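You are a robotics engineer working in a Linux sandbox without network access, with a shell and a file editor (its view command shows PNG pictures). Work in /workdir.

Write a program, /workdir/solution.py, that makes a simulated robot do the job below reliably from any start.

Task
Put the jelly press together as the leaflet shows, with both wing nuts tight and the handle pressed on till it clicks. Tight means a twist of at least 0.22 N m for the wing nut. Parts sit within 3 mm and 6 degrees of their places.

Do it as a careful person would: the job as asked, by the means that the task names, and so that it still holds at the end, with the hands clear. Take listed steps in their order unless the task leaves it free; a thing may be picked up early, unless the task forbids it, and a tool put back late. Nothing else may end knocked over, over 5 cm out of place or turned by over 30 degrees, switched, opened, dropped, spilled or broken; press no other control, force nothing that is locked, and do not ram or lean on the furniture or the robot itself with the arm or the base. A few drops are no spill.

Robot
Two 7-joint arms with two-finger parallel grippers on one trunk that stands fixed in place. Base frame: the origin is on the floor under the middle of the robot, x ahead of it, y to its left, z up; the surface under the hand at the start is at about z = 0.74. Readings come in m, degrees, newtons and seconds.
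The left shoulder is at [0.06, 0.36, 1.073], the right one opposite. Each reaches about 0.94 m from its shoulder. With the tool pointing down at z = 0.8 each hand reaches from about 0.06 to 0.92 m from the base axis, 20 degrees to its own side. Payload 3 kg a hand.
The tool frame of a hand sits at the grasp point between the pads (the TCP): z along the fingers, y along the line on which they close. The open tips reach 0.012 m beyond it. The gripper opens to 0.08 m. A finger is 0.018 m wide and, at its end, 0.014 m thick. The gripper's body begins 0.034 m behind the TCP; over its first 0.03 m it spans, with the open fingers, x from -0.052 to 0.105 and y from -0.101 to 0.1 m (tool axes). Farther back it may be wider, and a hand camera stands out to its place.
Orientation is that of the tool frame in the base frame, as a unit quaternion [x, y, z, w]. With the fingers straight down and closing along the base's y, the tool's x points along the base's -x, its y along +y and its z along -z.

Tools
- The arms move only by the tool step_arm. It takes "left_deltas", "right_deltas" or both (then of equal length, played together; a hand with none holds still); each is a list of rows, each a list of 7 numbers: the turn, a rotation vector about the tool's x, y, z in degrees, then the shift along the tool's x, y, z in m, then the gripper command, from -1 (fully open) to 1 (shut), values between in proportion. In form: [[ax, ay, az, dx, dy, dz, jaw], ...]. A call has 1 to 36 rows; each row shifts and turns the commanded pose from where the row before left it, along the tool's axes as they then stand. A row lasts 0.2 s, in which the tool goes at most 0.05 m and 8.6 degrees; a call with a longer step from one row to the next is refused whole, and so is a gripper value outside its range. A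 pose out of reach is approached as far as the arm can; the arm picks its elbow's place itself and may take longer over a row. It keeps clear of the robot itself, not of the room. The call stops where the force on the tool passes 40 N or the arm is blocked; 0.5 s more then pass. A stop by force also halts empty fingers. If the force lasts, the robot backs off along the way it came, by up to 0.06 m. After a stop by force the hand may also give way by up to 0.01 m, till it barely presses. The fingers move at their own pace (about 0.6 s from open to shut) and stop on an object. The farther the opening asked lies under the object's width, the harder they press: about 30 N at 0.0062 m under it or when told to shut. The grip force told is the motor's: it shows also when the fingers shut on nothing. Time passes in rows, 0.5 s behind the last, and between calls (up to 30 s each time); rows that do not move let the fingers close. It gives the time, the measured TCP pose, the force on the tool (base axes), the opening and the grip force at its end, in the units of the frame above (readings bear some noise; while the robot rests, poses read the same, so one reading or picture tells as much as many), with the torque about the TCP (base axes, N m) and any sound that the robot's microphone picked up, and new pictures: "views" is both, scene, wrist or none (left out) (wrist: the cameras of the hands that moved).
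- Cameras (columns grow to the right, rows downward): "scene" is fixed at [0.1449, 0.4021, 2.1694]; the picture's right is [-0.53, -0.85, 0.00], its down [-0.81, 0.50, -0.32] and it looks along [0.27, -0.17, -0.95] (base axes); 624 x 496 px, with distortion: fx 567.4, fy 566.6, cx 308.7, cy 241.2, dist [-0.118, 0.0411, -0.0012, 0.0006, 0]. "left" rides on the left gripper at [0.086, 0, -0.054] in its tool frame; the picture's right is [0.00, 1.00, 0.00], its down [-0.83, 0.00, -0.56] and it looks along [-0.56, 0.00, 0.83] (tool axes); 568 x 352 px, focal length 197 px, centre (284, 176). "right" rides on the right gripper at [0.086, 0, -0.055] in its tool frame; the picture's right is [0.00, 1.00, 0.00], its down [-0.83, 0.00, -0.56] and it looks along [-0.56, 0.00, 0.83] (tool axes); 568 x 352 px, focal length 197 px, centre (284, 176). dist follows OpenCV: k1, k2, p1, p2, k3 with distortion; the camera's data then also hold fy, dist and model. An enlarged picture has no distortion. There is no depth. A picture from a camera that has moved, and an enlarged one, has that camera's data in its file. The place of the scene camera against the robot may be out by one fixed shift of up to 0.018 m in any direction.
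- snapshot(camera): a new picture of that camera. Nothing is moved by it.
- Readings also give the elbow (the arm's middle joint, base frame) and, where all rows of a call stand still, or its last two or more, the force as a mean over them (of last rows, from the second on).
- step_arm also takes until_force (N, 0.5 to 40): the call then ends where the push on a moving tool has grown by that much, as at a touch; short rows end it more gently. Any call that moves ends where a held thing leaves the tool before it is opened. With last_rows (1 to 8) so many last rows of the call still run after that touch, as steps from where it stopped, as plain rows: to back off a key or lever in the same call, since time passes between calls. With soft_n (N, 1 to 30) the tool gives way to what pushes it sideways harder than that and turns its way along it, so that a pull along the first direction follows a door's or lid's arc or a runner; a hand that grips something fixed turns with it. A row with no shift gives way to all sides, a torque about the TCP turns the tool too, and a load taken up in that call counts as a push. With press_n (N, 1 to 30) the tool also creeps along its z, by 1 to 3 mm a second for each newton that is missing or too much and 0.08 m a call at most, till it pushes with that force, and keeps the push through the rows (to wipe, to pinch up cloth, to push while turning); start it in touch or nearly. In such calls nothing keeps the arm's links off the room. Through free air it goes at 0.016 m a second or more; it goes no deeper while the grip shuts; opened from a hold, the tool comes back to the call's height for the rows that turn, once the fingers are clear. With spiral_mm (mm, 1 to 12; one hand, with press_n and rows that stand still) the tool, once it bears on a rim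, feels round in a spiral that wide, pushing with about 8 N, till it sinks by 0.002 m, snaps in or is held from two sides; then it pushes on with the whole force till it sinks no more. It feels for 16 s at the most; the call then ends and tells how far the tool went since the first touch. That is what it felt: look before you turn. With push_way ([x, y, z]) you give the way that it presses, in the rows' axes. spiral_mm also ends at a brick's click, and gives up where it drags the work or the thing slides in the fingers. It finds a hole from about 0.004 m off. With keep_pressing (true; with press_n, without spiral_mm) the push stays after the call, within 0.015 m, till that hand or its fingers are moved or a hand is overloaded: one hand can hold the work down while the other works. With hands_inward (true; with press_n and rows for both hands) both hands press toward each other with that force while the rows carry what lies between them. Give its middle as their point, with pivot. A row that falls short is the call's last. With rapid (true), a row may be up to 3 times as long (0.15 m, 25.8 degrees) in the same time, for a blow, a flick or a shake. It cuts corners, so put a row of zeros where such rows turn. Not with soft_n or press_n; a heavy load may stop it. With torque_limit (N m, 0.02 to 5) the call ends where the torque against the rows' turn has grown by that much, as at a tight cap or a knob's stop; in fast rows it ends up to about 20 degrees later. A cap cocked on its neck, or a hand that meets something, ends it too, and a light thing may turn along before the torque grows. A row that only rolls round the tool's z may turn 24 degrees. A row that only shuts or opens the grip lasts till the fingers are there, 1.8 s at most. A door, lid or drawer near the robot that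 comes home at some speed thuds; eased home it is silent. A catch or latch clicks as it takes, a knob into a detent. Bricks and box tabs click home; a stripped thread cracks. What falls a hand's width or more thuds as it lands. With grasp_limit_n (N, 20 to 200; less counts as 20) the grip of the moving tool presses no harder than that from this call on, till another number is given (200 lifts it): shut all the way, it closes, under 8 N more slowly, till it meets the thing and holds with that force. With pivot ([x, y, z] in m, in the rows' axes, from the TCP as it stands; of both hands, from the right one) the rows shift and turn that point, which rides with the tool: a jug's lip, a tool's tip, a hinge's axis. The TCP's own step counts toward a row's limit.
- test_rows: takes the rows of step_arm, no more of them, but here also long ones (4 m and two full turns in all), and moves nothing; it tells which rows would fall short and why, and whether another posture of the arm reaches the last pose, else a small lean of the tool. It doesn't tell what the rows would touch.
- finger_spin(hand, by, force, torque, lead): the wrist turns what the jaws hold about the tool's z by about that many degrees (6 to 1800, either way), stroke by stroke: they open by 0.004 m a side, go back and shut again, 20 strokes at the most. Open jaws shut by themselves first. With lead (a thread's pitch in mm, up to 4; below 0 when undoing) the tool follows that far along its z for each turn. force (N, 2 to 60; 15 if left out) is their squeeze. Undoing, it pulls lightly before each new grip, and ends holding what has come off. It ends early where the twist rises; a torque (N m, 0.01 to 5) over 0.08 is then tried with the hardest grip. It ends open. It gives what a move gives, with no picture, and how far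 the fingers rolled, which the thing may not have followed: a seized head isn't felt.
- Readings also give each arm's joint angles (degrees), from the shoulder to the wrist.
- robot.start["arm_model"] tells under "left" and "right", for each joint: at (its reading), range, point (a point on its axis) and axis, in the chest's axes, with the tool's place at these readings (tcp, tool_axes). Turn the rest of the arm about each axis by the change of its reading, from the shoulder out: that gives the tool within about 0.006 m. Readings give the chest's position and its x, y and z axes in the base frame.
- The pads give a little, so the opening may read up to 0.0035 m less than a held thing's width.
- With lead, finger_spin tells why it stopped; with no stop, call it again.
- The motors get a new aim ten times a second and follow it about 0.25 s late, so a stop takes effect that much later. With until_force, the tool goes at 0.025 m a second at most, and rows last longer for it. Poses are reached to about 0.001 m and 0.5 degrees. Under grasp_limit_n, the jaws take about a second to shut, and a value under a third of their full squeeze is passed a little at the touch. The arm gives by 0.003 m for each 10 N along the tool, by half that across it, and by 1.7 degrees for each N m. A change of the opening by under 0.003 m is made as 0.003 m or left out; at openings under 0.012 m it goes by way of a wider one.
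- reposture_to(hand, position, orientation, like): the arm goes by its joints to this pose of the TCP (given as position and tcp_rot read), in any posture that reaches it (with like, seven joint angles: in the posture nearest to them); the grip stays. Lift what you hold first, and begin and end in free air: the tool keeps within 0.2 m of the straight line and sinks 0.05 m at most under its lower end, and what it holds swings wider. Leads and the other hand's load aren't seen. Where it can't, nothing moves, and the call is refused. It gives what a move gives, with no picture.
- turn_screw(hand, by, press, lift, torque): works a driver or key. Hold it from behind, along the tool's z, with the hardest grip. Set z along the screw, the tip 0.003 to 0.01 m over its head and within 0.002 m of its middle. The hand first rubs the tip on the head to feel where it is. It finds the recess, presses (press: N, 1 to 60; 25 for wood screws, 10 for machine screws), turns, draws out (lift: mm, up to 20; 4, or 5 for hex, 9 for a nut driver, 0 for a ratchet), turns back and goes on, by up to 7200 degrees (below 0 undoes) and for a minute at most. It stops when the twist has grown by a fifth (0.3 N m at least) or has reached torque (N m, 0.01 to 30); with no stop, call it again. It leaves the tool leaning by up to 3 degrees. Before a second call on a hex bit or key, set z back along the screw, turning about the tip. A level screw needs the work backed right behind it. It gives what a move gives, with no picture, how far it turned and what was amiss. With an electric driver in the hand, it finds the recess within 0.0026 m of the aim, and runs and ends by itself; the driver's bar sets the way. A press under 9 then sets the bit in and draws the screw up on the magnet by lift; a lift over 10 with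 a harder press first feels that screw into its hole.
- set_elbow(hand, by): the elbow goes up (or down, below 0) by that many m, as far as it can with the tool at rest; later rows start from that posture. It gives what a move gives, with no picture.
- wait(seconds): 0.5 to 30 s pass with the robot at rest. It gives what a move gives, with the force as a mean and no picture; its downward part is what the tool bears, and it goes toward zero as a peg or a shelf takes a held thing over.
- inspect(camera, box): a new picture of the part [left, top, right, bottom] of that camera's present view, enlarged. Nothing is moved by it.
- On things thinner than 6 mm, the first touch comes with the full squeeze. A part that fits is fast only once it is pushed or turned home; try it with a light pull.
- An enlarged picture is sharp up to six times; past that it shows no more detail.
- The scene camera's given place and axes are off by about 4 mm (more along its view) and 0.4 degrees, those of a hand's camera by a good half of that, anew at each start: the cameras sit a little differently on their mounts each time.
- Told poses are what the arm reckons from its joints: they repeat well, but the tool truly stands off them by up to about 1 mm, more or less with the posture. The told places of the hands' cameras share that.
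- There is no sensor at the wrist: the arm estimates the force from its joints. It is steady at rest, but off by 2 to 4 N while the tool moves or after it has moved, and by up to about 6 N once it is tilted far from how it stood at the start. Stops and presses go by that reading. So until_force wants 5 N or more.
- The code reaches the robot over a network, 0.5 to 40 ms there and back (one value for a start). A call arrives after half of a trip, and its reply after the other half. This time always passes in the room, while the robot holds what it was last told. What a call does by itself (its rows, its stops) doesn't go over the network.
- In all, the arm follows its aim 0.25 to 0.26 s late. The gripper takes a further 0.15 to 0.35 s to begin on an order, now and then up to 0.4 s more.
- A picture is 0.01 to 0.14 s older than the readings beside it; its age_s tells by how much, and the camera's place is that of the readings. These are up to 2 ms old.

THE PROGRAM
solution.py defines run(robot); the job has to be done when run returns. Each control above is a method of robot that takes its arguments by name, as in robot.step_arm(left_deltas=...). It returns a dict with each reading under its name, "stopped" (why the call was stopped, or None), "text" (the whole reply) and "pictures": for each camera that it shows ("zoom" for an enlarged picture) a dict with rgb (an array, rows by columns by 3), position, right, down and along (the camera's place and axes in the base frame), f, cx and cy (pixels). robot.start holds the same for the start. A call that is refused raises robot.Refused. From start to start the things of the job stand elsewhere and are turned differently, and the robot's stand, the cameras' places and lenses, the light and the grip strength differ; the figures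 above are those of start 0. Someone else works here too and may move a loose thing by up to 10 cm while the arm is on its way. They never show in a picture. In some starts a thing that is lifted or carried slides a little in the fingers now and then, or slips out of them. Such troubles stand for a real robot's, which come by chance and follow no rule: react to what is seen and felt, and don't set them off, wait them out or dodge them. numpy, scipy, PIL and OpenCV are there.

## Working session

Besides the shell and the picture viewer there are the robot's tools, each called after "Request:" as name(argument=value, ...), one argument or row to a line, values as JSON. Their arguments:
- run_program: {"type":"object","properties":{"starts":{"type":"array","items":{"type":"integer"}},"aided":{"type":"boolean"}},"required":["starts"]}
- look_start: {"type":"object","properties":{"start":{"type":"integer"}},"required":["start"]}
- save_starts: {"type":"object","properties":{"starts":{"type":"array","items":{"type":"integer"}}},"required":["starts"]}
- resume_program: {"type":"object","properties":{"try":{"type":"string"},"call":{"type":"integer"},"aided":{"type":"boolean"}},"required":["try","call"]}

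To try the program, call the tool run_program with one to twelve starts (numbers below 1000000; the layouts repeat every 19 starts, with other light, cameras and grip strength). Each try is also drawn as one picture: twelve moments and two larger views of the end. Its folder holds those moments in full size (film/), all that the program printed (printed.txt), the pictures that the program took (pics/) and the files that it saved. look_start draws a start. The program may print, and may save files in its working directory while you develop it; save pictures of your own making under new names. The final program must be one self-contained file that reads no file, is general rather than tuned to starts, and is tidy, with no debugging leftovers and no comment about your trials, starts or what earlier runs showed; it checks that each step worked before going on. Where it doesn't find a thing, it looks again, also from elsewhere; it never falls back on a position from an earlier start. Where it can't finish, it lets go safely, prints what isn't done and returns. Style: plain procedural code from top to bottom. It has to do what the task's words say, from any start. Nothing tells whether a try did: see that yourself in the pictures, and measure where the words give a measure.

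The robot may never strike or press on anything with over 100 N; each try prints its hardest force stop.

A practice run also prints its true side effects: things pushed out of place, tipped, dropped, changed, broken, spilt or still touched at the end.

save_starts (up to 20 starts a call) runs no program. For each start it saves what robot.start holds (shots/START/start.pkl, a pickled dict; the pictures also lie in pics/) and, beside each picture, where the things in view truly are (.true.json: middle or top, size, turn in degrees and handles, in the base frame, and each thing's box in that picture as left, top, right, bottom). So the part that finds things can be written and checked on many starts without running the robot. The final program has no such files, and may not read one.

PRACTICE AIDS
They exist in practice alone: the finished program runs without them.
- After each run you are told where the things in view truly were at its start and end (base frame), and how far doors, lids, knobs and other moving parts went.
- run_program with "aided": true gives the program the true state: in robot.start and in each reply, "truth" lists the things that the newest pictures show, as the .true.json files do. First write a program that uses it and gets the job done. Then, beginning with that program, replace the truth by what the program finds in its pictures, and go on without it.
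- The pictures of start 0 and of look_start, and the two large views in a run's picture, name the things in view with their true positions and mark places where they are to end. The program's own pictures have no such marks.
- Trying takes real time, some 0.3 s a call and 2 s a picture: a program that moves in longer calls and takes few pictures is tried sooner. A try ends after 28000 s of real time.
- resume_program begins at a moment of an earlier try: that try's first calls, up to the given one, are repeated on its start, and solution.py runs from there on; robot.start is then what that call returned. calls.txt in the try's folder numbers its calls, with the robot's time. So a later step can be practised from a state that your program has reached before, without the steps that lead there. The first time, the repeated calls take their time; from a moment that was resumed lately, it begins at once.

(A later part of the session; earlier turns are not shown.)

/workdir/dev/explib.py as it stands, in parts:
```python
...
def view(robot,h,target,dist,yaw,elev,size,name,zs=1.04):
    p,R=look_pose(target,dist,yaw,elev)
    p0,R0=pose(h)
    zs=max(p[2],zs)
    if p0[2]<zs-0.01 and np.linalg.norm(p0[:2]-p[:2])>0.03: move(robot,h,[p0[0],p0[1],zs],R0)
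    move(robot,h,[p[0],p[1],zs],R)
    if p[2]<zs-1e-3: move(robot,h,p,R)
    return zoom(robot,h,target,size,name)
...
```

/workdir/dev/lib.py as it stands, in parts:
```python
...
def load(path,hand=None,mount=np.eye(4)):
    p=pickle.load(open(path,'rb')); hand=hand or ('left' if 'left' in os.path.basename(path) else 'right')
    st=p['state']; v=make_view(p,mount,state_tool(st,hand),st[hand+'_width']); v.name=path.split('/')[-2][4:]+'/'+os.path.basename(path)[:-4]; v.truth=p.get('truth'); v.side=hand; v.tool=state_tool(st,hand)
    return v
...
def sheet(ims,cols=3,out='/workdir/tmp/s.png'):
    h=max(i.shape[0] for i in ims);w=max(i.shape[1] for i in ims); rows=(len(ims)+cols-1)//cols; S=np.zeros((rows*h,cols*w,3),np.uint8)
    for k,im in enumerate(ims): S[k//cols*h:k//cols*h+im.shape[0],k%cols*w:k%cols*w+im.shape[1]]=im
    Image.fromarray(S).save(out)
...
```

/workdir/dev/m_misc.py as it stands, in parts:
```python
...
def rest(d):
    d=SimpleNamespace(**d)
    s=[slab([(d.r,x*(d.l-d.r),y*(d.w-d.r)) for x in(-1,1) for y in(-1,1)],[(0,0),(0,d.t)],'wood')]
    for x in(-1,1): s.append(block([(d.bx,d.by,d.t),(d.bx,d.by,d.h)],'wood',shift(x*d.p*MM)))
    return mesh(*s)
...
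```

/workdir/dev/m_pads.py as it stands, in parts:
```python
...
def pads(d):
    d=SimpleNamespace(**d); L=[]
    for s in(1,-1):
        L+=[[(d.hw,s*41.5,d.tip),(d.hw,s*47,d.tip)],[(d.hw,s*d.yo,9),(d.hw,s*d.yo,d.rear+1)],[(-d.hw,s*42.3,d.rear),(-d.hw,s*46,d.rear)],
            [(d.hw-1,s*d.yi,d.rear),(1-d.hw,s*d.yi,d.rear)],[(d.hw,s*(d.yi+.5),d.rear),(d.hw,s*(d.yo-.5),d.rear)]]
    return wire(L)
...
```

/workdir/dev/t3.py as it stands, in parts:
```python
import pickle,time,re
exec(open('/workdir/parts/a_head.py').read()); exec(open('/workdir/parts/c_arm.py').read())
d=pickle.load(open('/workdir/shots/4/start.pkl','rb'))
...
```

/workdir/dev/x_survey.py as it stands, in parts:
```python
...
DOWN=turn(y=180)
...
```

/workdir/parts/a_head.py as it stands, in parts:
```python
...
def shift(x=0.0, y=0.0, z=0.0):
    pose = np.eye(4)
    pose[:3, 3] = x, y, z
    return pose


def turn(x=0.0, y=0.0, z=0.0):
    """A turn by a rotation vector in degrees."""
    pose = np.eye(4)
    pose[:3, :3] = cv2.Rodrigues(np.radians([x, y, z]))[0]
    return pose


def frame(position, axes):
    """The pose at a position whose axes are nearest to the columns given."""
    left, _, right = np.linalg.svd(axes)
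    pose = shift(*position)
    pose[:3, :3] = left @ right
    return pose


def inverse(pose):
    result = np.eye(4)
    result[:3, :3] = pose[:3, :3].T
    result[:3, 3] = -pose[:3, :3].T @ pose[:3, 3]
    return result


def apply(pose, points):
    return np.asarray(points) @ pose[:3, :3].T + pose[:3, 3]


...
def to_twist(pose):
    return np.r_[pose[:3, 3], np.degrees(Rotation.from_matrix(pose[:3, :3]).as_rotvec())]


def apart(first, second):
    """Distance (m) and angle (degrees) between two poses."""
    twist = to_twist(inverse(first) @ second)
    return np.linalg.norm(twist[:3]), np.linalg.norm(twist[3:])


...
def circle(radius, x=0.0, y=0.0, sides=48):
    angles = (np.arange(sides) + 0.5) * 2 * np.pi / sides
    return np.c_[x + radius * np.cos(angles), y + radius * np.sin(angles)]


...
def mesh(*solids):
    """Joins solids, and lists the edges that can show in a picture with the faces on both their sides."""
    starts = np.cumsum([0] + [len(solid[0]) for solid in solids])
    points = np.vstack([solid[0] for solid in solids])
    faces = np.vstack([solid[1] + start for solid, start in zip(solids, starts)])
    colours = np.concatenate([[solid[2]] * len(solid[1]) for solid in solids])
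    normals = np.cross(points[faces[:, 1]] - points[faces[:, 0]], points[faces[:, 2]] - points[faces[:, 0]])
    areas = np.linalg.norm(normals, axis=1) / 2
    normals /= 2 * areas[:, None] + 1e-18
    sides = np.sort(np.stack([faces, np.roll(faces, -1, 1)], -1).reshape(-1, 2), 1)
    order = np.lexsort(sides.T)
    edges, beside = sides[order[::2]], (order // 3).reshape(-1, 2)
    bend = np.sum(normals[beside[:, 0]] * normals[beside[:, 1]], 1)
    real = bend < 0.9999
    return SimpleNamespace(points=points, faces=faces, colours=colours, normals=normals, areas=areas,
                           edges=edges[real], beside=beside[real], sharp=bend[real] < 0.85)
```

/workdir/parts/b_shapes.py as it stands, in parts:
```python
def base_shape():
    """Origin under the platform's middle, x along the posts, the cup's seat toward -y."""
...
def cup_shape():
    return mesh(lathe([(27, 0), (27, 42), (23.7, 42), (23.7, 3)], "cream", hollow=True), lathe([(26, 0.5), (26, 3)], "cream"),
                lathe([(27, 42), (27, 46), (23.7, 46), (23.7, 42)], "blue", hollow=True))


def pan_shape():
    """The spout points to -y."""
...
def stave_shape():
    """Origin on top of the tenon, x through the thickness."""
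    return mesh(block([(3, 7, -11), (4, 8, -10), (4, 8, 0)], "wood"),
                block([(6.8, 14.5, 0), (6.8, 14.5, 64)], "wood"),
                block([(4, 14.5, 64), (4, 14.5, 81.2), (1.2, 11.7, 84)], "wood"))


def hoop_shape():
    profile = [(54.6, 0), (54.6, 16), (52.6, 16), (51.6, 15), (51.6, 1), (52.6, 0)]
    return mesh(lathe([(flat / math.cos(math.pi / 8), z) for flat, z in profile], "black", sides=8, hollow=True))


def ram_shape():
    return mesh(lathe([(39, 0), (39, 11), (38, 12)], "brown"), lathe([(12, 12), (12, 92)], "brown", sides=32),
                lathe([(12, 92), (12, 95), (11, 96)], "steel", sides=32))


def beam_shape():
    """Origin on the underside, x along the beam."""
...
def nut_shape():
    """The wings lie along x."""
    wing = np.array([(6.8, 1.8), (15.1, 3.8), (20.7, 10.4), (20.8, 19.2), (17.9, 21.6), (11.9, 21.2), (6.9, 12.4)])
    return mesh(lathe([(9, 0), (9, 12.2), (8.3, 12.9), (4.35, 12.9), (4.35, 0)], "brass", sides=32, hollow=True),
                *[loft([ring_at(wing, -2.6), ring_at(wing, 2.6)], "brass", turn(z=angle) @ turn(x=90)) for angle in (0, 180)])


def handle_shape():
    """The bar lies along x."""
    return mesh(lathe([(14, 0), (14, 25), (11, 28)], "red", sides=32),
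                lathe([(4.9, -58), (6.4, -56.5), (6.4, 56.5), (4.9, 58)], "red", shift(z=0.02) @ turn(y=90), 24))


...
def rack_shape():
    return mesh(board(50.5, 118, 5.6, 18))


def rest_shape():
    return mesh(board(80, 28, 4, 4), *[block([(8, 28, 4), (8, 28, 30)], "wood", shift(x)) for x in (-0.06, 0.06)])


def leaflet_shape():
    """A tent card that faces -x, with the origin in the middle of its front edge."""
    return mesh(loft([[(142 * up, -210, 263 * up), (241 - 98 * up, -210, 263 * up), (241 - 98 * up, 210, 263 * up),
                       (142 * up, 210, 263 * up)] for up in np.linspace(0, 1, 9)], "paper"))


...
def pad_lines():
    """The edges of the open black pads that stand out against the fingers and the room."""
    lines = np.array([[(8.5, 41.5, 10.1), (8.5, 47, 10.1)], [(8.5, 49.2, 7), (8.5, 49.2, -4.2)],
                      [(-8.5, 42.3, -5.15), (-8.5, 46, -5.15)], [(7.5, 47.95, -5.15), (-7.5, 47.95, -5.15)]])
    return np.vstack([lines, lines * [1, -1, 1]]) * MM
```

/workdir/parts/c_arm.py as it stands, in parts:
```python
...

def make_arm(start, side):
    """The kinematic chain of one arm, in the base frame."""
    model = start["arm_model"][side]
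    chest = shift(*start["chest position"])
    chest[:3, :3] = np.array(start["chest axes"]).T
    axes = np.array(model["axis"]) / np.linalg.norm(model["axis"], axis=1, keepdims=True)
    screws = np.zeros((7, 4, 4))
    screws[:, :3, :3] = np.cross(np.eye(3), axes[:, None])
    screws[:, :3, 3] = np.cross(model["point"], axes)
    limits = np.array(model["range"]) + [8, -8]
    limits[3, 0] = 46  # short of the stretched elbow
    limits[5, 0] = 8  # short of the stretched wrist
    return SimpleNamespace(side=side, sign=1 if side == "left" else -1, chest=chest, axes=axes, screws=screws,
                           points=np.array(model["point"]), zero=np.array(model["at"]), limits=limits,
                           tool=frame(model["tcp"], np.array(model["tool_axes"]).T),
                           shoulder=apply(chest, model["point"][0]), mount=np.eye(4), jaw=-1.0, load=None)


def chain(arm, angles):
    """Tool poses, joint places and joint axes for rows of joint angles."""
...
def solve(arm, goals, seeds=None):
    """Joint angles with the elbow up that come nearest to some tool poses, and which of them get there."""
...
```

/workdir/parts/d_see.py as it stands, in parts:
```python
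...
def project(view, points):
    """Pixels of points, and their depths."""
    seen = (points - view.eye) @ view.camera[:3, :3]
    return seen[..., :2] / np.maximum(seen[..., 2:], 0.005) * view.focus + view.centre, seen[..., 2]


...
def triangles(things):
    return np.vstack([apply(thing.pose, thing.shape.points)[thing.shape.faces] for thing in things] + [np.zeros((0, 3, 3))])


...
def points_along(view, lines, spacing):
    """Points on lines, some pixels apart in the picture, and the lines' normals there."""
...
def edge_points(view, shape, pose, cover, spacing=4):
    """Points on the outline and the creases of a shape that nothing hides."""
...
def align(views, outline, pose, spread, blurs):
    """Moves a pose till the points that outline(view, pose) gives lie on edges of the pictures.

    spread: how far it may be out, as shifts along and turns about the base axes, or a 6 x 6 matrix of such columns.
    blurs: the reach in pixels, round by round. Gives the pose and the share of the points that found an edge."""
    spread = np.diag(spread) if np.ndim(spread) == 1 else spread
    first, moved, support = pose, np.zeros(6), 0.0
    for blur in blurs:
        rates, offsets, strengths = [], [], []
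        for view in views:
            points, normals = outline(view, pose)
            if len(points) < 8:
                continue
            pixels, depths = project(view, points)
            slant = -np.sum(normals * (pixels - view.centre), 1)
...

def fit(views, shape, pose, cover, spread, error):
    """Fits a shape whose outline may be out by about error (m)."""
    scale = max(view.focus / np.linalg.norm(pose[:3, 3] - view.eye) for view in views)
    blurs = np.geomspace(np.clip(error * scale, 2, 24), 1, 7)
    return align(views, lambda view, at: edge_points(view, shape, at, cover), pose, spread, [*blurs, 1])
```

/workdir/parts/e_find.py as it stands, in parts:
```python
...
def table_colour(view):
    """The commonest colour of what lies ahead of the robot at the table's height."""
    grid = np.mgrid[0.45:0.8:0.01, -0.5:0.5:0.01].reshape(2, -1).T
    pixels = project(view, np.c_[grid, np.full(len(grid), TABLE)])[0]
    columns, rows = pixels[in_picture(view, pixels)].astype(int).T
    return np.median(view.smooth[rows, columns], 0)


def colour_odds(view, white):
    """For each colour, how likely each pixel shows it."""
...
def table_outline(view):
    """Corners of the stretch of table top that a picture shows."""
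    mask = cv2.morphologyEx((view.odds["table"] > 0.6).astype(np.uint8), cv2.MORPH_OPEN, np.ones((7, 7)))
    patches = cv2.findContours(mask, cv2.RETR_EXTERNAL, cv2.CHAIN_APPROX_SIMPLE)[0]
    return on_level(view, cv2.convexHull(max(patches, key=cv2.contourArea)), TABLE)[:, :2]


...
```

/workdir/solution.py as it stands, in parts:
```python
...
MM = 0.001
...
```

View /workdir/tmp/s.png

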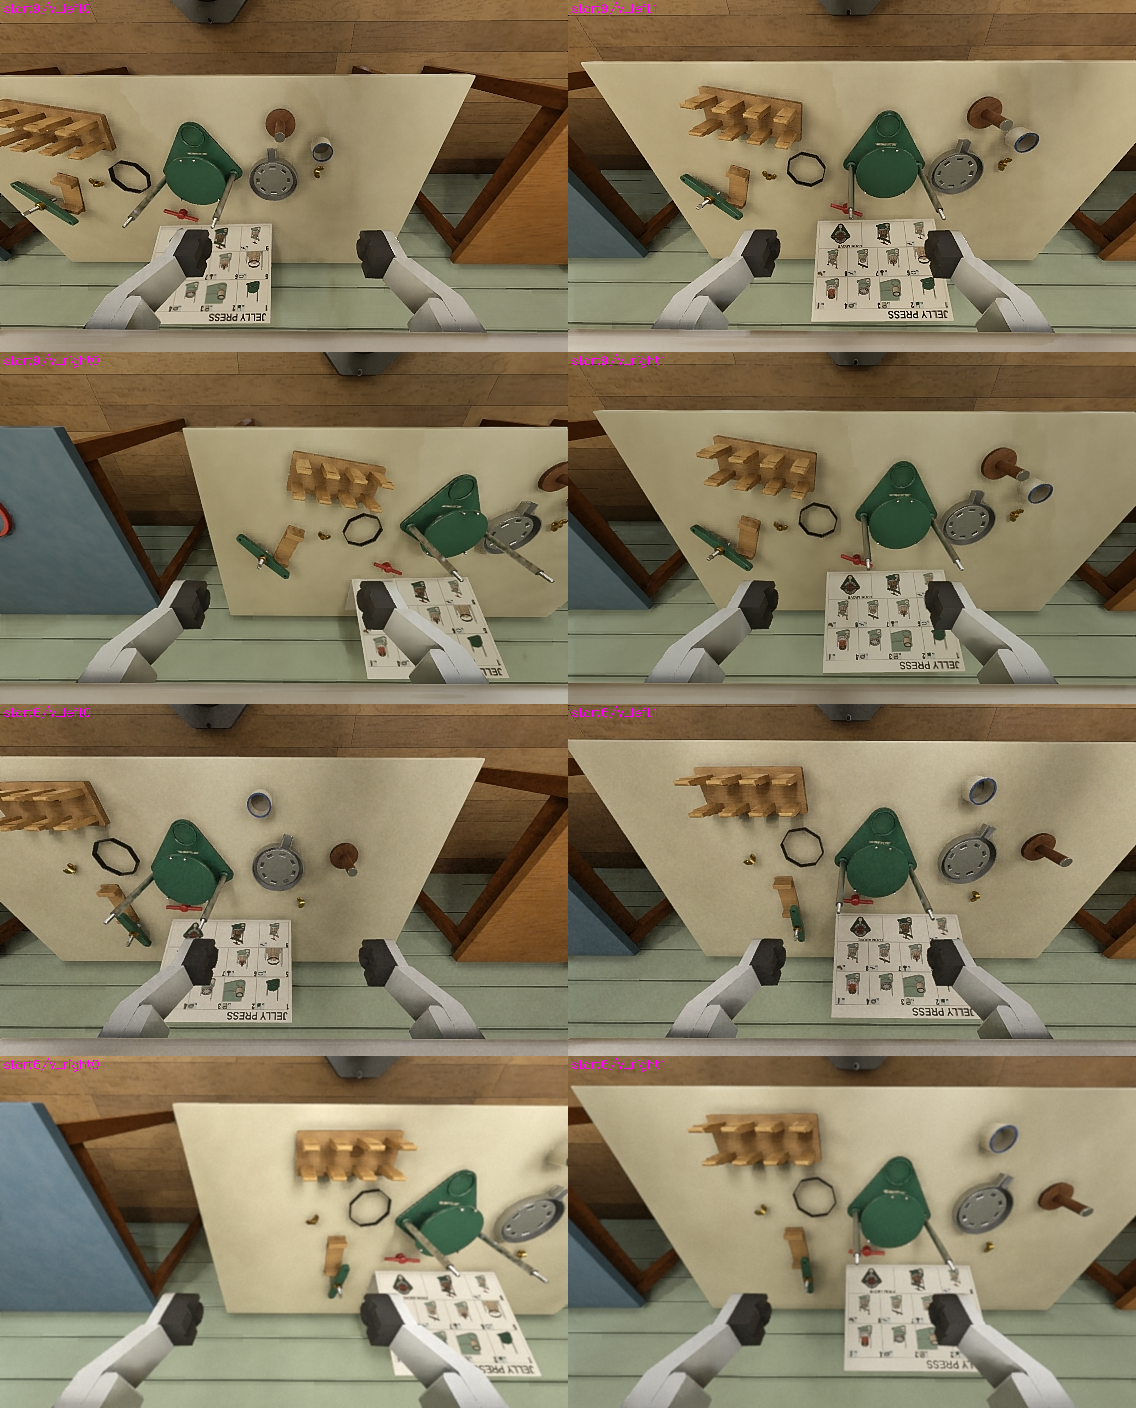

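View /workdir/start0/pics/000_scene.png

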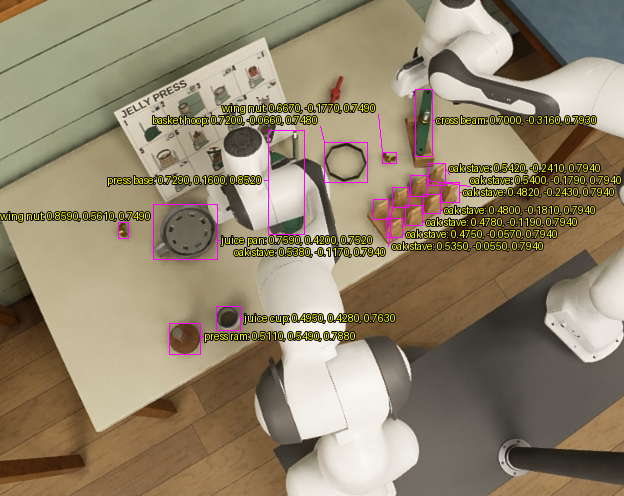

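```bash
cd /workdir/dev && cat > t6.py <<'E'
from lib import *
ims=[]
PAL={"table":(200,200,200),"green":(0,160,0),"grey":(90,90,140),"paper":(255,255,255),"blue":(0,0,255),"wood":(255,170,60),"black":(60,60,60),"brown":(140,60,0),"brass":(255,255,0),"red":(255,0,0)}
for s in map(int,sys.argv[1:]):
  r=glob.glob(f'/workdir/runs/01[23]_start{s}')[0]
  V=[load(f) for f in sorted(glob.glob(r+'/v_*.pkl'))]
  for v in V:
    v.odds=colour_odds(v,table_colour(v)); im=sum(v.odds[k][...,None]*np.array(c) for k,c in PAL.items()).astype(np.uint8)
    o=table_outline(v); p=project(v,np.c_[o,np.full(len(o),TABLE)])[0].astype(np.int32); cv2.polylines(im,[p],True,(255,0,255))
    print(s,o.min(0).round(2),o.max(0).round(2))
    ims.append(im)
sheet(ims,2)
E
python t6.py 9 6
```

```text
9 [ 0.38 -0.57] [1.1  0.03]
9 [ 0.37 -0.59] [1.1  0.04]
9 [ 0.37 -0.6 ] [1.11 0.24]
9 [ 0.37 -0.6 ] [1.1  0.02]
6 [ 0.32 -0.59] [1.08 0.8 ]
6 [ 0.32 -0.6 ] [1.08 0.8 ]
6 [ 0.31 -0.61] [1.07 0.4 ]
6 [ 0.31 -0.61] [1.07 0.81]
```

View /workdir/tmp/s.png

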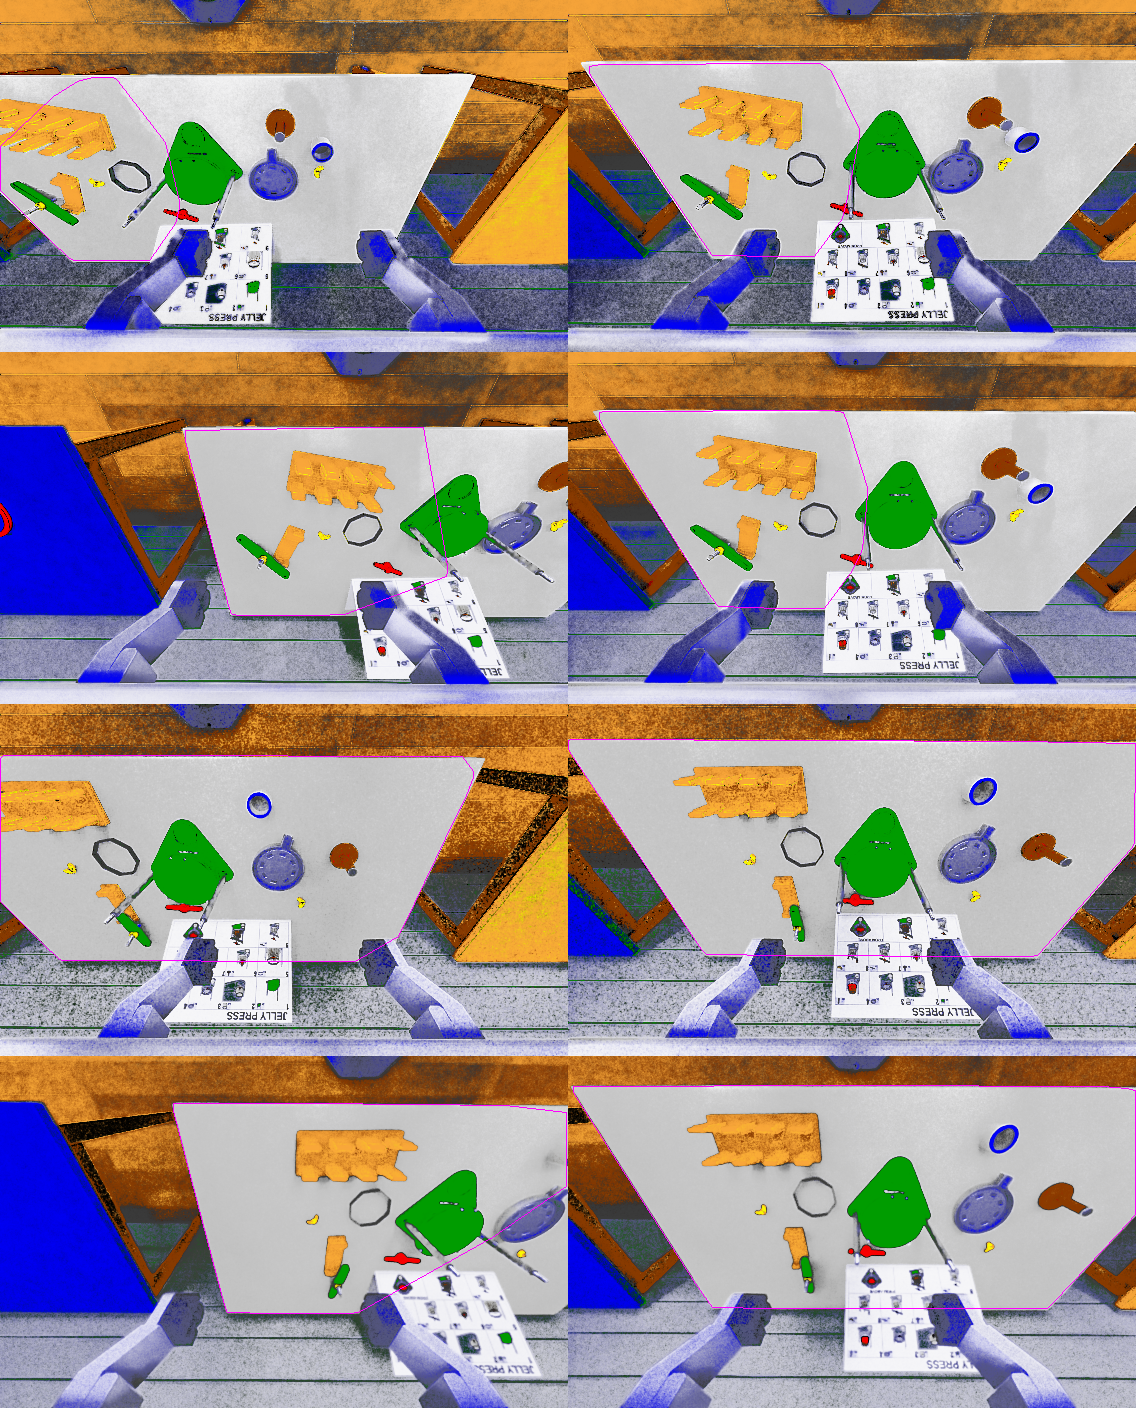

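```bash
cd /workdir/dev && ls -t | head -40; cat m_pads*.py | head -90; grep -n -A22 "def rows\|def move" *.py | head -70
```

```text
t6.py
t5.py
colours2.py
colours.py
t4.py
lib.py
m_pads3.py
m_pads2.py
m_pads.py
m_misc.py
x_survey.py
t3.py
t2.py
m_left.py
m_right.py
explib.py
t1.py
m_base.py
fitlib.py
sheet.py
import fitlib
from fitlib import *
def wire(lines):
    P=np.array(lines,float).reshape(-1,3)*MM
    return SimpleNamespace(points=P,edges=np.arange(len(P)).reshape(-1,2),faces=np.zeros((0,3),int))
def samples(m,T,v,cam,spacing=5,extra=None):
    W=apply(T,m.points); uv=project(v,W,cam); e=m.edges
    L=np.linalg.norm(uv[e[:,1]]-uv[e[:,0]],axis=1); cs=np.r_[0,np.cumsum(L)]
    s=np.arange(spacing/2,cs[-1],spacing); k=np.searchsorted(cs,s)-1; t=(s-cs[k])/L[k]
    e=e[k]; P=W[e[:,0]]*(1-t[:,None])+W[e[:,1]]*t[:,None]
    d=uv[e[:,1]]-uv[e[:,0]]; n=np.c_[d[:,1],-d[:,0]]/L[k,None]
    p=project(v,P,cam); h,w=v.rgb.shape[:2]
    ok=(p[:,0]>3)&(p[:,0]<w-4)&(p[:,1]>3)&(p[:,1]<h-4)
    return e[ok],t[ok],n[ok],p[ok]
fitlib.samples=samples
def pads(d):
    d=SimpleNamespace(**d); L=[]
    for s in(1,-1):
        L+=[[(d.hw,s*41.5,d.tip),(d.hw,s*47,d.tip)],[(d.hw,s*d.yo,9),(d.hw,s*d.yo,d.rear+1)],[(-d.hw,s*42.3,d.rear),(-d.hw,s*46,d.rear)],
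            [(d.hw-1,s*d.yi,d.rear),(1-d.hw,s*d.yi,d.rear)],[(d.hw,s*(d.yi+.5),d.rear),(d.hw,s*(d.yo-.5),d.rear)]]
    return wire(L)
V=[]
for f in sorted(glob.glob('/workdir/runs/01[23]_*/f_*.pkl')):
    v=load(f,'left' if 'f_left' in f else 'right'); v.cam=inverse(v.tool)@v.cam; V.append(v)
D=dict(hw=8.75,tip=12,yo=50.3,rear=-6.5,yi=47)
if __name__=='__main__':
    for v in V[:4]: print(np.round(v.cam[:3,3]*1000,2),v.f,v.state[v.hand+'_width'])
    overlay(pads(D),np.eye(4),V[:4],np.zeros(6),cols=2,scale=1.6)
from m_pads import *
V=list(V)
for f in sorted(glob.glob('/workdir/runs/010_start4/fing_*.pkl')): pass
# start pictures
W=[]
for s in range(19):
    d=pickle.load(open(f'/workdir/shots/{s}/start.pkl','rb'))
    for h in('left','right'):
        p=dict(d['pictures'][h]); p['state']=d; pickle.dump(p,open('/tmp/x.pkl','wb')); v=load('/tmp/x.pkl',h); v.cam=inverse(v.tool)@v.cam; v.name=f'{s}{h}'; W.append(v)
def coarse(v,m):
    e,t,n,p=samples(m,np.eye(4),v,v.cam,3)
    mid=np.where(p[:,:1]<v.c[0],project(v,np.array([0.002,-0.044,-0.001])),project(v,np.array([0.002,0.044,-0.001])))
    n=n*np.sign(np.sum((p-mid)*n,1))[:,None]
    g=np.log(cv2.GaussianBlur(v.rgb.mean(2).astype(np.float32),(0,0),1.5)+10); best=(-1,)
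    for dx in np.arange(-5,5.1,.4):
      for dy in np.arange(-5,5.1,.4):
        for dz in np.arange(-4,4.1,1):
            cam=v.cam@shift(dx*MM,dy*MM,dz*MM); P=m.points[e[:,0]]*(1-t[:,None])+m.points[e[:,1]]*t[:,None]
            q=project(v,P,cam); k=v.f/130
            s=(cv2.remap(g,(q+k*n)[None].astype(np.float32),None,1)-cv2.remap(g,(q-k*n)[None].astype(np.float32),None,1)).mean()
            if s>best[0]: best=(s,np.array([dx,dy,dz,0,0,0])*MM)
    return best
D=dict(hw=8.75,tip=12,yo=48.5,rear=-5,yi=45.8)
m=pads(D)
import copy
A=V+W; C=[coarse(v,m)[1] for v in A]
pickle.dump((A,C),open('/tmp/pads.pkl','wb'))
print(np.mean(C,0)*1e3,np.std(C,0)*1e3)
from m_pads import *
import copy
A,C=pickle.load(open('/tmp/pads.pkl','rb'))
B=[]
for v,c in zip(A,C):
    v=copy.copy(v); v.cam0=v.cam; v.cam=v.cam@to_pose(c); B.append(v)
D=dict(hw=8.75,tip=12,yo=48.5,rear=-5,yi=45.8)
d,T,he,dv=fit_dims(pads,D,['hw','yo','rear','yi'],np.eye(4),B[:18],sigs=(3,2,1.5,1,1),fit_he=False,pose_sig=(1e-6,)*3+(1e-4,)*3,view_sig=(0.01,0.2),spacing=2)
overlay(pads(d),T,B[:6],he,dv,cols=2,scale=1.6)
off=np.array([(v.cam@to_pose(x))[:3,3]-v.cam0[:3,3] for v,x in zip(B,dv)])*1e3
print(off.mean(0),off.std(0),dv[:,3:].mean(0),dv[:,3:].std(0))
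d2,T,he,dv=fit_dims(pads,d,[],np.eye(4),B[18:],sigs=(2,1.5,1,1),fit_he=False,pose_sig=(1e-6,)*3+(1e-4,)*3,view_sig=(0.01,0.2),spacing=1.5,verbose=False)
off2=np.array([(v.cam@to_pose(x))[:3,3]-v.cam0[:3,3] for v,x in zip(B[18:],dv)])*1e3
print(off2.mean(0),off2.std(0),dv[:,3:].mean(0),dv[:,3:].std(0))
for k in (0,1,8,9,27): print(B[18+k].name,off2[k].round(2))
print(off[:2].round(2))
_,_,he=pickle.load(open('/workdir/tmp/base2.pkl','rb')); print('multi-view start 4 left',B[26].cam0[:3,:3]@he[:3]*1e3,he[3:])
print('start 4 right',B[27].cam0[:3,:3]@[0.88,-1.2,0.17])
explib.py:15:def rows_to(p0,R0,p1,R1,jaw,step=0.045,ang=8.0):
explib.py-16-    rv=Rot.from_matrix(R0.T@R1).as_rotvec()
explib.py-17-    n=max(1,int(math.ceil(np.linalg.norm(p1-p0)/step)),int(math.ceil(np.degrees(np.linalg.norm(rv))/ang)))
explib.py-18-    rows=[];R=R0
explib.py-19-    for i in range(n):
explib.py-20-        d=R.T@((p1-p0)/n)
explib.py-21-        rows.append([*np.degrees(rv/n),*d,jaw])
explib.py-22-        R=R@Rot.from_rotvec(rv/n).as_matrix()
explib.py-23-    return [[float(x) for x in r] for r in rows]
explib.py:24:def move(robot,h,p,R,jaw=-1,step=0.045,**kw):
explib.py-25-    p0,R0=pose(h)
explib.py-26-    rows=rows_to(p0,R0,np.array(p,float),R,jaw,step)
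explib.py-27-    for i in range(0,len(rows),36):
explib.py-28-        r=upd(robot.step_arm(**{h+'_deltas':rows[i:i+36]},views='none',**kw))
explib.py-29-        if r['stopped']: print('stopped',r['stopped']);break
explib.py-30-    p2,R2=pose(h)
explib.py-31-    print(h,'at',p2,'err',np.round((p2-p)*1000,1),round(np.degrees(np.linalg.norm(Rot.from_matrix(R2.T@R).as_rotvec())),2),S[h+'_joint angles'])
explib.py-32-    return r
explib.py-33-def save(name,pic):
explib.py-34-    Image.fromarray(pic['rgb']).save(name+'.png')
explib.py-35-    pickle.dump(pic,open(name+'.pkl','wb'))
explib.py-36-CAM_P=np.array([0.086,0,-0.0545]); 
explib.py-37-CAM_AX=np.array([[0,1,0],[-0.8274,0,-0.5617],[-0.5617,0,0.8274]]).T
explib.py-38-def cam_pose(h):
explib.py-39-    p,R=pose(h); return p+R@CAM_P, R@CAM_AX
explib.py-40-def look_pose(target,dist,yaw,elev):
explib.py-41-    """tool pose whose camera looks at target from dist; yaw = heading of view, elev = angle below the horizon"""
explib.py-42-    R=down(yaw,-(55.83-elev))
explib.py-43-    along=R@CAM_AX[:,2]
explib.py-44-    return np.array(target)-along*dist-R@CAM_P, R
explib.py-45-def zoom(robot,h,target,size,name):
explib.py-46-    c,A=cam_pose(h)
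```

```bash
cd /workdir && cat > parts/f_kinds.py <<'E'


# ---------------------------------------------------------------- the kinds of things, and how to hold them

def pinches(point, up, closing, width, cover, leans=(0,), cost=0.0, gap=6):
    """Grasps of a point (mm) from the side called up, leaning about the line on which the fingers close.

    The fingers' ends pass the point by cover, and stand off by gap a side before they shut."""
    up, closing = np.array(up, float), np.array(closing, float)
    grasps = []
    for lean in leans:
        behind = 12 * math.cos(math.radians(lean)) + 9 * abs(math.sin(math.radians(lean))) - cover
        pose = frame((point + behind * up) * MM, np.c_[np.cross(up, closing), closing, -up]) @ turn(y=lean)
        grasps.append(SimpleNamespace(pose=pose, width=width * MM, opening=min(width + 2 * gap, 80) * MM,
                                      cost=cost + (lean / 30) ** 2))
    return grasps


def turned(grasps, angles):
    return [SimpleNamespace(**{**vars(grasp), "pose": turn(z=angle) @ grasp.pose}) for angle in angles for grasp in grasps]


def make_kind(name, shape, colour, rests, grasps=(), twins=2, depth=0, rise=0, play=(0.0005, 0.1, 0.1)):
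    """rests: how it can lie, and at which turns to look for it. twins: in how many turns about its z it looks alike.

    depth: how far it goes into its seat. rise: how high over its seat to hold it for a look.
    play: how far its height and its tilts may be off those of a rest."""
    return SimpleNamespace(name=name, shape=shape, colour=colour, rests=rests, grasps=grasps, play=play, depth=depth * MM,
                           rise=rise * MM, twins=np.array([turn(z=360 * k / twins) for k in range(twins)]))


def make_kinds():
    x, y, z = np.eye(3)
    level, half, whole = np.eye(4), range(0, 180, 10), range(0, 360, 10)
    some, many, every = (-20, 0, 20), range(-45, 46, 15), range(-90, 91, 15)

    def aside(height, angle=90):
        return shift(z=height * MM) @ turn(x=angle)

    def wall(radius, height, leans):
        return [grasp for way in (x, -x) for grasp in pinches((radius, 0, height), z, way, 3, 3.5, leans, gap=4)]

    lying_nut = [grasp for side in (y, -y) for grasp in pinches((0, 0, 15), side, x, 41.6, 7, (-50, -40, -25, 0, 25, 40, 50), 9)
                 + pinches((0, 0, 8), side, z, 16, 6.5, many, 12, 9)]
    kinds = [make_kind("leaflet", leaflet_shape(), "paper", [(level, range(-30, 31, 6))]),
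             make_kind("base", base_shape(), "green", [(level, whole)]),
             make_kind("rack", rack_shape(), "wood", [(level, half)]),
             make_kind("rest", rest_shape(), "wood", [(level, half)]),
             make_kind("cup", cup_shape(), "blue", [(level, [0]), (aside(27), whole)],
                       pinches((0, 0, 36), z, x, 54, 10, many), 24, 6, 30),
             make_kind("pan", pan_shape(), "grey", [(level, whole)],
                       turned(wall(73.5, 20.5, some), range(-60, 241, 15)), 1, 11, 30),
             make_kind("stave", stave_shape(), "wood", [(shift(z=0.0068) @ turn(y=90), whole), (aside(14.5), whole)],
                       pinches((0, 0, 75), z, x, 8, 7, many, gap=5) + pinches((0, 0, 75), z, y, 29, 7, every, 0.5, 5), 2, 11, 25),
             make_kind("hoop", hoop_shape(), "black", [(level, range(0, 45, 9))], wall(53.1, 13, many), 8, 20, 35),
             make_kind("ram", ram_shape(), "brown", [(level, [0]), (aside(37, 108), whole)],
                       pinches((0, 0, 88), z, x, 24, 9, every), 24, 84, 100),
             make_kind("beam", beam_shape(), "green",
                       [(shift(z=0.018), half), (shift(z=0.030), half), (shift(z=0.019) @ turn(y=10), whole), (aside(17), whole)],
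                       pinches((0, 0, 58), z, x, 9, 5.5, every), 2, 26, 40, (0.004, 5, 5)),
             make_kind("nut", nut_shape(), "brass", [(level, half), (aside(9), whole)],
                       pinches((0, 0, 15), z, x, 41.6, 5) + lying_nut, 2, 10, 25),
             make_kind("handle", handle_shape(), "red", [(level, half)], pinches((0, 0, 18), z, y, 28, 10, many), 2, 14, 30)]
    return {kind.name: kind for kind in kinds}
E
cat > parts/g_room.py <<'E'


# ---------------------------------------------------------------- keeping clear of things

CELL = 0.002
MAP_CORNER = np.array([-0.1, -1.0])


def box_points(low, high, spacing):
    """Points all over the faces of a box (mm)."""
    lines = [np.linspace(a, b, math.ceil((b - a) / spacing) + 1) for a, b in zip(low, high)]
    points = np.stack(np.meshgrid(*lines), -1).reshape(-1, 3)
    return points[((points == low) | (points == high)).any(1)] * MM


BODY = np.vstack([box_points(low, high, 14) for low, high in (
    ((-23, -102, -62), (23, 102, -34)), ((-33, -102, -105), (33, 102, -62)), ((-53, -14, -85), (-23, 14, -47)),
    ((75, -13, -78), (111, 13, -45)), ((33, -13, -115), (100, 13, -65)), ((-48, -48, -200), (48, 48, -105)))])


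def finger_points(opening):
    inner = opening / 2 / MM
    points = np.vstack([box_points((-x, inner + near, back), (x, inner + far, front), 6)
                        for x, near, far, back, front in ((9.5, 0, 14.5, -7, 12), (11, 2, 21, -18, -7), (13, 6, 28, -34, -18))])
    return np.vstack([points, points * [1, -1, 1]])


def height_maps(job, without=None):
    """How high the table, the things on it and the arms' feet reach, with all of them widened by some mm."""
    heights = np.full((1000, 750), TABLE, np.float32)
    cover = triangles([thing for thing in job.things if thing is not without and thing.found])
    corners = np.round((cover[..., :2] - MAP_CORNER) / CELL * 16).astype(np.int32)
    tops = cover[..., 2].max(1)
    for k in np.argsort(tops):
        cv2.fillConvexPoly(heights, corners[k], float(tops[k]), cv2.LINE_8, 4)
    for arm in job.arms:
        cv2.circle(heights, ((arm.shoulder[:2] - MAP_CORNER) / CELL).astype(int).tolist(), 45, 1.2, -1)
    maps = {}
    for before, margin in zip((0, 2, 6, 20, 40), (2, 6, 20, 40, 64)):
        size = margin - before + 1
        heights = maps[margin] = cv2.dilate(heights, cv2.getStructuringElement(cv2.MORPH_ELLIPSE, (size, size)))
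    return maps


def headroom(heights, points):
    """How far the lowest of each row of points is over a height map."""
    cells = np.clip(np.round((points[..., :2] - MAP_CORNER) / CELL).astype(int), 0, np.array(heights.shape[::-1]) - 1)
    return (points[..., 2] - heights[cells[..., 1], cells[..., 0]]).min(-1)


def carried(tools, points):
    """Where points of the tool frame are at many poses of the tool."""
    return points @ tools[:, :3, :3].transpose(0, 2, 1) + tools[:, None, :3, 3]


def arm_room(maps, arm, angles):
    """How far the wrist and the forearm are over everything."""
    tools, joints, _ = chain(arm, angles)
    shares = np.linspace(0, 1, 6)[:, None]
    forearm = joints[:, None, 5] * (1 - shares) + joints[:, None, 3] * shares
    return headroom(maps[64], np.concatenate([forearm, carried(tools, np.array([[0, 0, -0.2]]))], 1)) - 0.07


def bulk(arm):
    """Points on the hand and on what it holds, in the tool frame."""
    points = [BODY, finger_points(0.04 * (1 - arm.jaw))]
    if arm.load:
        corners = arm.load.kind.shape.points / MM
        points.append(apply(arm.grip, box_points(corners.min(0), corners.max(0), 20)))
    return np.vstack(points)


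def raised(pose, points, level):
    """A pose lifted till all its points are over a level."""
    return shift(z=max(0, level - apply(pose, points)[:, 2].min())) @ pose


def route(job, arm, goal):
    """The joint angles of stops on a way through free air, from straight over the hand to straight over a goal."""
    maps, points, here = height_maps(job, arm.load), bulk(arm), tool_pose(job, arm)
    levels = np.arange(0.86, 1.11, 0.03)
    seeds = job.now[arm.side + "_joint angles"], solve(arm, goal[None])[0][0]
    ends = []
    for pose, seed in zip((here, goal), seeds):
        angles, reached = solve(arm, np.array([raised(pose, points, level) for level in levels]), [seed] * len(levels))
        ends.append(angles[reached])
    pairs = sorted(np.ndindex(len(ends[0]), len(ends[1])), key=lambda pair: sum(pair) + max(pair))
    for detour in (False, True):
        for first, last in pairs:
            stops = [ends[0][first], (ends[0][first] + ends[1][last]) / 2, ends[1][last]]
            if detour:
                middle = raised(chain(arm, stops[1][None])[0][0], points, 1.1)
                out = middle[:2, 3] - arm.shoulder[:2]
                middle[:2, 3] = arm.shoulder[:2] + 0.5 * out / np.linalg.norm(out)
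                stops[1] = solve(arm, middle[None], stops[1][None])[0][0]
            path = np.vstack([np.linspace(a, b, 2 + int(np.abs(a - b).max() / 2)) for a, b in zip(stops, stops[1:])])
            swept = carried(chain(arm, path)[0], points)
            if swept[..., 2].min() > 0.85 and min(headroom(maps[20], swept).min(), arm_room(maps, arm, path).min()) > 0.015:
                return stops if detour or np.abs(stops[0] - stops[2])[:6].max() > 45 else stops[::2]
    raise Setback(f"the {arm.side} arm has no free way")
E
cat > parts/h_move.py <<'E'


# ---------------------------------------------------------------- moving

class Setback(Exception):
    """Something didn't work and has to be looked at again."""


def tool_pose(job, arm):
    return frame(job.now[arm.side + "_position"], Rotation.from_quat(job.now[arm.side + "_tcp_rot"]).as_matrix())


def opening(job, arm):
    return job.now[arm.side + "_width"]


def command(job, arm, control, **arguments):
    """Calls a control that moves an arm, and keeps track of what its hand holds."""
    try:
        job.now.update(control(**arguments))
    except job.robot.Refused as refusal:
        raise Setback(f"a move was refused: {refusal}")
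    trace(job, arm, control, arguments)  #DEV
    if arm.load:
        arm.load.pose = tool_pose(job, arm) @ arm.grip
        if opening(job, arm) < max(arm.span - 0.005, arm.span * 0.4):
            name, arm.load.found, arm.load = arm.load.kind.name, False, None
            raise Setback(f"the {name} slipped out of the fingers")
    return job.now["stopped"]


def play(job, arm, rows, **options):
    return command(job, arm, job.robot.step_arm, **{arm.side + "_deltas": rows}, views="none", **options)


def slide_to(job, arm, goal, step=0.03, **options):
    """Moves the tool straight to a pose. Gives the reason if it was stopped."""
    here = tool_pose(job, arm)
    way = to_twist(inverse(here) @ goal)
    count = min(36, math.ceil(max(np.linalg.norm(way[:3]) / step, np.linalg.norm(way[3:]) / 7, 1)))
    rows = [[*way[3:] / count, *apply(turn(*-way[3:] * k / count), way[:3] / count), arm.jaw] for k in range(count)]
    return play(job, arm, np.array(rows).tolist(), **options)


def go_to(job, arm, goal, step=0.03):
    if slide_to(job, arm, goal, step) or apart(tool_pose(job, arm), goal)[0] > 0.008:
        raise Setback(f"the {arm.side} arm didn't get through")


def rise(job, arm, height):
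    go_to(job, arm, shift(z=height) @ tool_pose(job, arm), 0.02)


def settle(job, arm, goal, within=0.0005):
    """Comes down to a pose exactly. The joints stick in small moves, so each correction goes by way of a lift."""
    for attempt in range(4):
        if attempt:
            go_to(job, arm, shift(z=0.01) @ goal)
        go_to(job, arm, goal, 0.01)
        if np.linalg.norm((tool_pose(job, arm) - goal)[:2, 3]) < within:
            return


def set_jaws(job, arm, width):
    arm.jaw = float(np.clip(1 - width / 0.04, -1, 1))
    play(job, arm, [[0, 0, 0, 0, 0, 0, arm.jaw]])


def swing_to(job, arm, angles):
    pose = chain(arm, angles[None])[0][0]
    if command(job, arm, job.robot.reposture_to, hand=arm.side, position=pose[:3, 3].tolist(), like=angles.tolist(),
               orientation=Rotation.from_matrix(pose[:3, :3]).as_quat().tolist()):
        raise Setback(f"the {arm.side} arm was stopped on its way")


def travel(job, arm, goal, down=True):
    """Goes up, across and down to a pose, with the other arm out of the way."""
    for other in job.arms:
        if other is not arm and apart(tool_pose(job, other), other.park)[0] > 0.03:
            travel_alone(job, other, other.park, True)
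    travel_alone(job, arm, goal, down)


def travel_alone(job, arm, goal, down):
    first, *stops = route(job, arm, goal)
    height = chain(arm, first[None])[0][0, 2, 3] - tool_pose(job, arm)[2, 3]
    if height > 0.004:
        rise(job, arm, height)
    for angles in stops:
        swing_to(job, arm, angles)
    if down and apart(tool_pose(job, arm), goal)[0] > 0.004:
        go_to(job, arm, goal)
E
```

```text
(no output)
```

```bash
cd /workdir && python - <<'E'
import re
p='parts/a_head.py'; s=open(p).read()
s=s.replace("colours = np.concatenate([[solid[2]] * len(solid[1]) for solid in solids])","colours = np.concatenate([np.broadcast_to(solid[2], len(solid[1])) for solid in solids])")
open(p,'w').write(s)
p='parts/c_arm.py'; s=open(p).read()
s=s.replace('''    return SimpleNamespace(side=side, sign=1 if side == "left" else -1, chest=chest, axes=axes, screws=screws,
                           points=np.array(model["point"]), zero=np.array(model["at"]), limits=limits,
                           tool=frame(model["tcp"], np.array(model["tool_axes"]).T),
                           shoulder=apply(chest, model["point"][0]), mount=np.eye(4), jaw=-1.0, load=None)''','''    sign = 1 if side == "left" else -1
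    return SimpleNamespace(side=side, sign=sign, chest=chest, axes=axes, screws=screws, limits=limits,
                           points=np.array(model["point"]), zero=np.array(model["at"]),
                           tool=frame(model["tcp"], np.array(model["tool_axes"]).T), shoulder=apply(chest, model["point"][0]),
                           park=shift(0.33, 0.62 * sign, 1.15) @ turn(z=45 * sign) @ DOWN,
                           lens=None, mount=np.eye(4), white=None, jaw=-1.0, load=None, grasp=None, grip=None, span=None)''')
s=s.replace('''def make_arm(''','''DOWN = turn(y=180)


def make_arm(''')
open(p,'w').write(s)
p='parts/d_see.py'; s=open(p).read()
a=s.index('def fit(views')
s=s[:a]+'''def fit(views, shape, pose, cover, spread, error, pivot=None):
    """Fits a shape whose outline may be out by about error (m). The spread is in the axes of the pivot, if there is one."""
    pivot = shift(*pose[:3, 3]) if pivot is None else pivot
    rigid = inverse(pivot) @ pose
    scale = max(view.focus / np.linalg.norm(pose[:3, 3] - view.eye) for view in views)
    blurs = np.geomspace(np.clip(error * scale, 2, 24), 1, 7)
    pivot, support = align(views, lambda view, at: edge_points(view, shape, at @ rigid, cover), pivot,
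                           np.kron(np.eye(2), pivot[:3, :3]) * spread, [*blurs, 1])
    return pivot @ rigid, support


def camera_mount(view, tool):
    """How a hand's camera sits off its told place, from where it sees the open pads."""
    lines = apply(tool, pad_lines())
    points, normals = points_along(view, lines, 3)
    middles = apply(tool, np.sign(apply(inverse(tool), points)[:, 1:2]) * [0, 0.044, 0] + [0.002, 0, -0.001])
    outward = 3 * normals * np.sign(np.sum((project(view, points)[0] - project(view, middles)[0]) * normals, 1))[:, None]
    offsets = np.mgrid[-7:7.1:0.5, -7:7.1:0.5, -6:6.1:1.5].reshape(3, -1).T * MM
    pixels = project(view, points + (offsets @ view.camera[:3, :3].T)[:, None])[0]
    shade = np.log(view.smooth.mean(2) + 10)
    outside, inside = (cv2.remap(shade, np.float32(pixels + way * outward), None, cv2.INTER_LINEAR) for way in (1, -1))
    rough = view.camera @ shift(*offsets[np.argmax((outside - inside).mean(1))])
    seen = apply(inverse(view.camera), lines)
    pose, support = align([view], lambda _, at: points_along(view, apply(at, seen), 2), rough, [0.002] * 3 + [0.02] * 3, [2, 1.5, 1, 1])
    return inverse(pose) @ view.camera, support
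'''
s=s.replace('''    spread: how far it may be out, as shifts along and turns about the base axes, or a 6 x 6 matrix of such columns.
    blurs: the reach in pixels, round by round. Gives the pose and the share of the points that found an edge."""
    spread = np.diag(spread) if np.ndim(spread) == 1 else spread
''','''    spread: six columns of shifts and turns in the base axes by which it may be out.
    blurs: the reach in pixels, round by round. Gives the pose and the share of the points that found an edge."""
''').replace("rough, [0.002] * 3 + [0.02] * 3, [2, 1.5, 1, 1])","rough,\n                          np.diag([0.002] * 3 + [0.02] * 3), [2, 1.5, 1, 1])")
open(p,'w').write(s)
E
cd dev && cat > t7.py <<'E'
from lib import *
ims=[]
for f in sorted(glob.glob('/workdir/runs/01[23]_*/f_*.pkl')):
    v=load(f); t=time.time(); m,sup=camera_mount(v,v.tool); v=load(f,mount=m)
    print(v.name,np.round(v.camera[:3,:3]@m[:3,3]@v.tool[:3,:3]*1000,2),round(sup,2),round(time.time()-t,2))
    im=v.rgb.copy(); p=np.round(project(v,points_along(v,apply(v.tool,pad_lines()),3)[0])[0]).astype(int); im[p[:,1],p[:,0]]=(255,0,255)
    ims.append(cv2.resize(np.hstack([im[150:300,30:170],im[150:300,400:540]]),None,fx=1.5,fy=1.5))
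sheet(ims,4)
E
python t7.py
```

```text
start0/f_left [-0.52  0.41 -1.45] 1.0 0.07
start0/f_right [ 1.06 -2.18 -4.5 ] 1.0 0.04
start12/f_left [ 0.19  4.15 -0.81] 1.0 0.03
start12/f_right [ 0.31 -2.42 -0.62] 1.0 0.03
start14/f_left [-2.83 -0.04  2.15] 1.0 0.04
start14/f_right [-1.86  2.55  5.94] 1.0 0.04
start16/f_left [0.25 1.34 1.39] 1.0 0.04
start16/f_right [ 1.53 -1.39 -3.63] 1.0 0.04
start17/f_left [-3.12  1.15  3.52] 0.99 0.04
start17/f_right [-0.96 -0.31  2.18] 1.0 0.03
start2/f_left [-3.04 -1.74  0.54] 0.93 0.03
start2/f_right [ 3.59  0.41 -4.49] 1.0 0.03
start4/f_left [0.13 0.24 2.6 ] 0.99 0.03
start4/f_right [ 2.78  0.36 -0.03] 1.0 0.03
start6/f_left [ 4.66 -1.94 -2.69] 0.93 0.03
start6/f_right [-2.33  0.86  5.39] 1.0 0.03
start9/f_left [ 1.84  0.48 -2.82] 1.0 0.03
start9/f_right [-1.14  0.09 -1.35] 1.0 0.03
```

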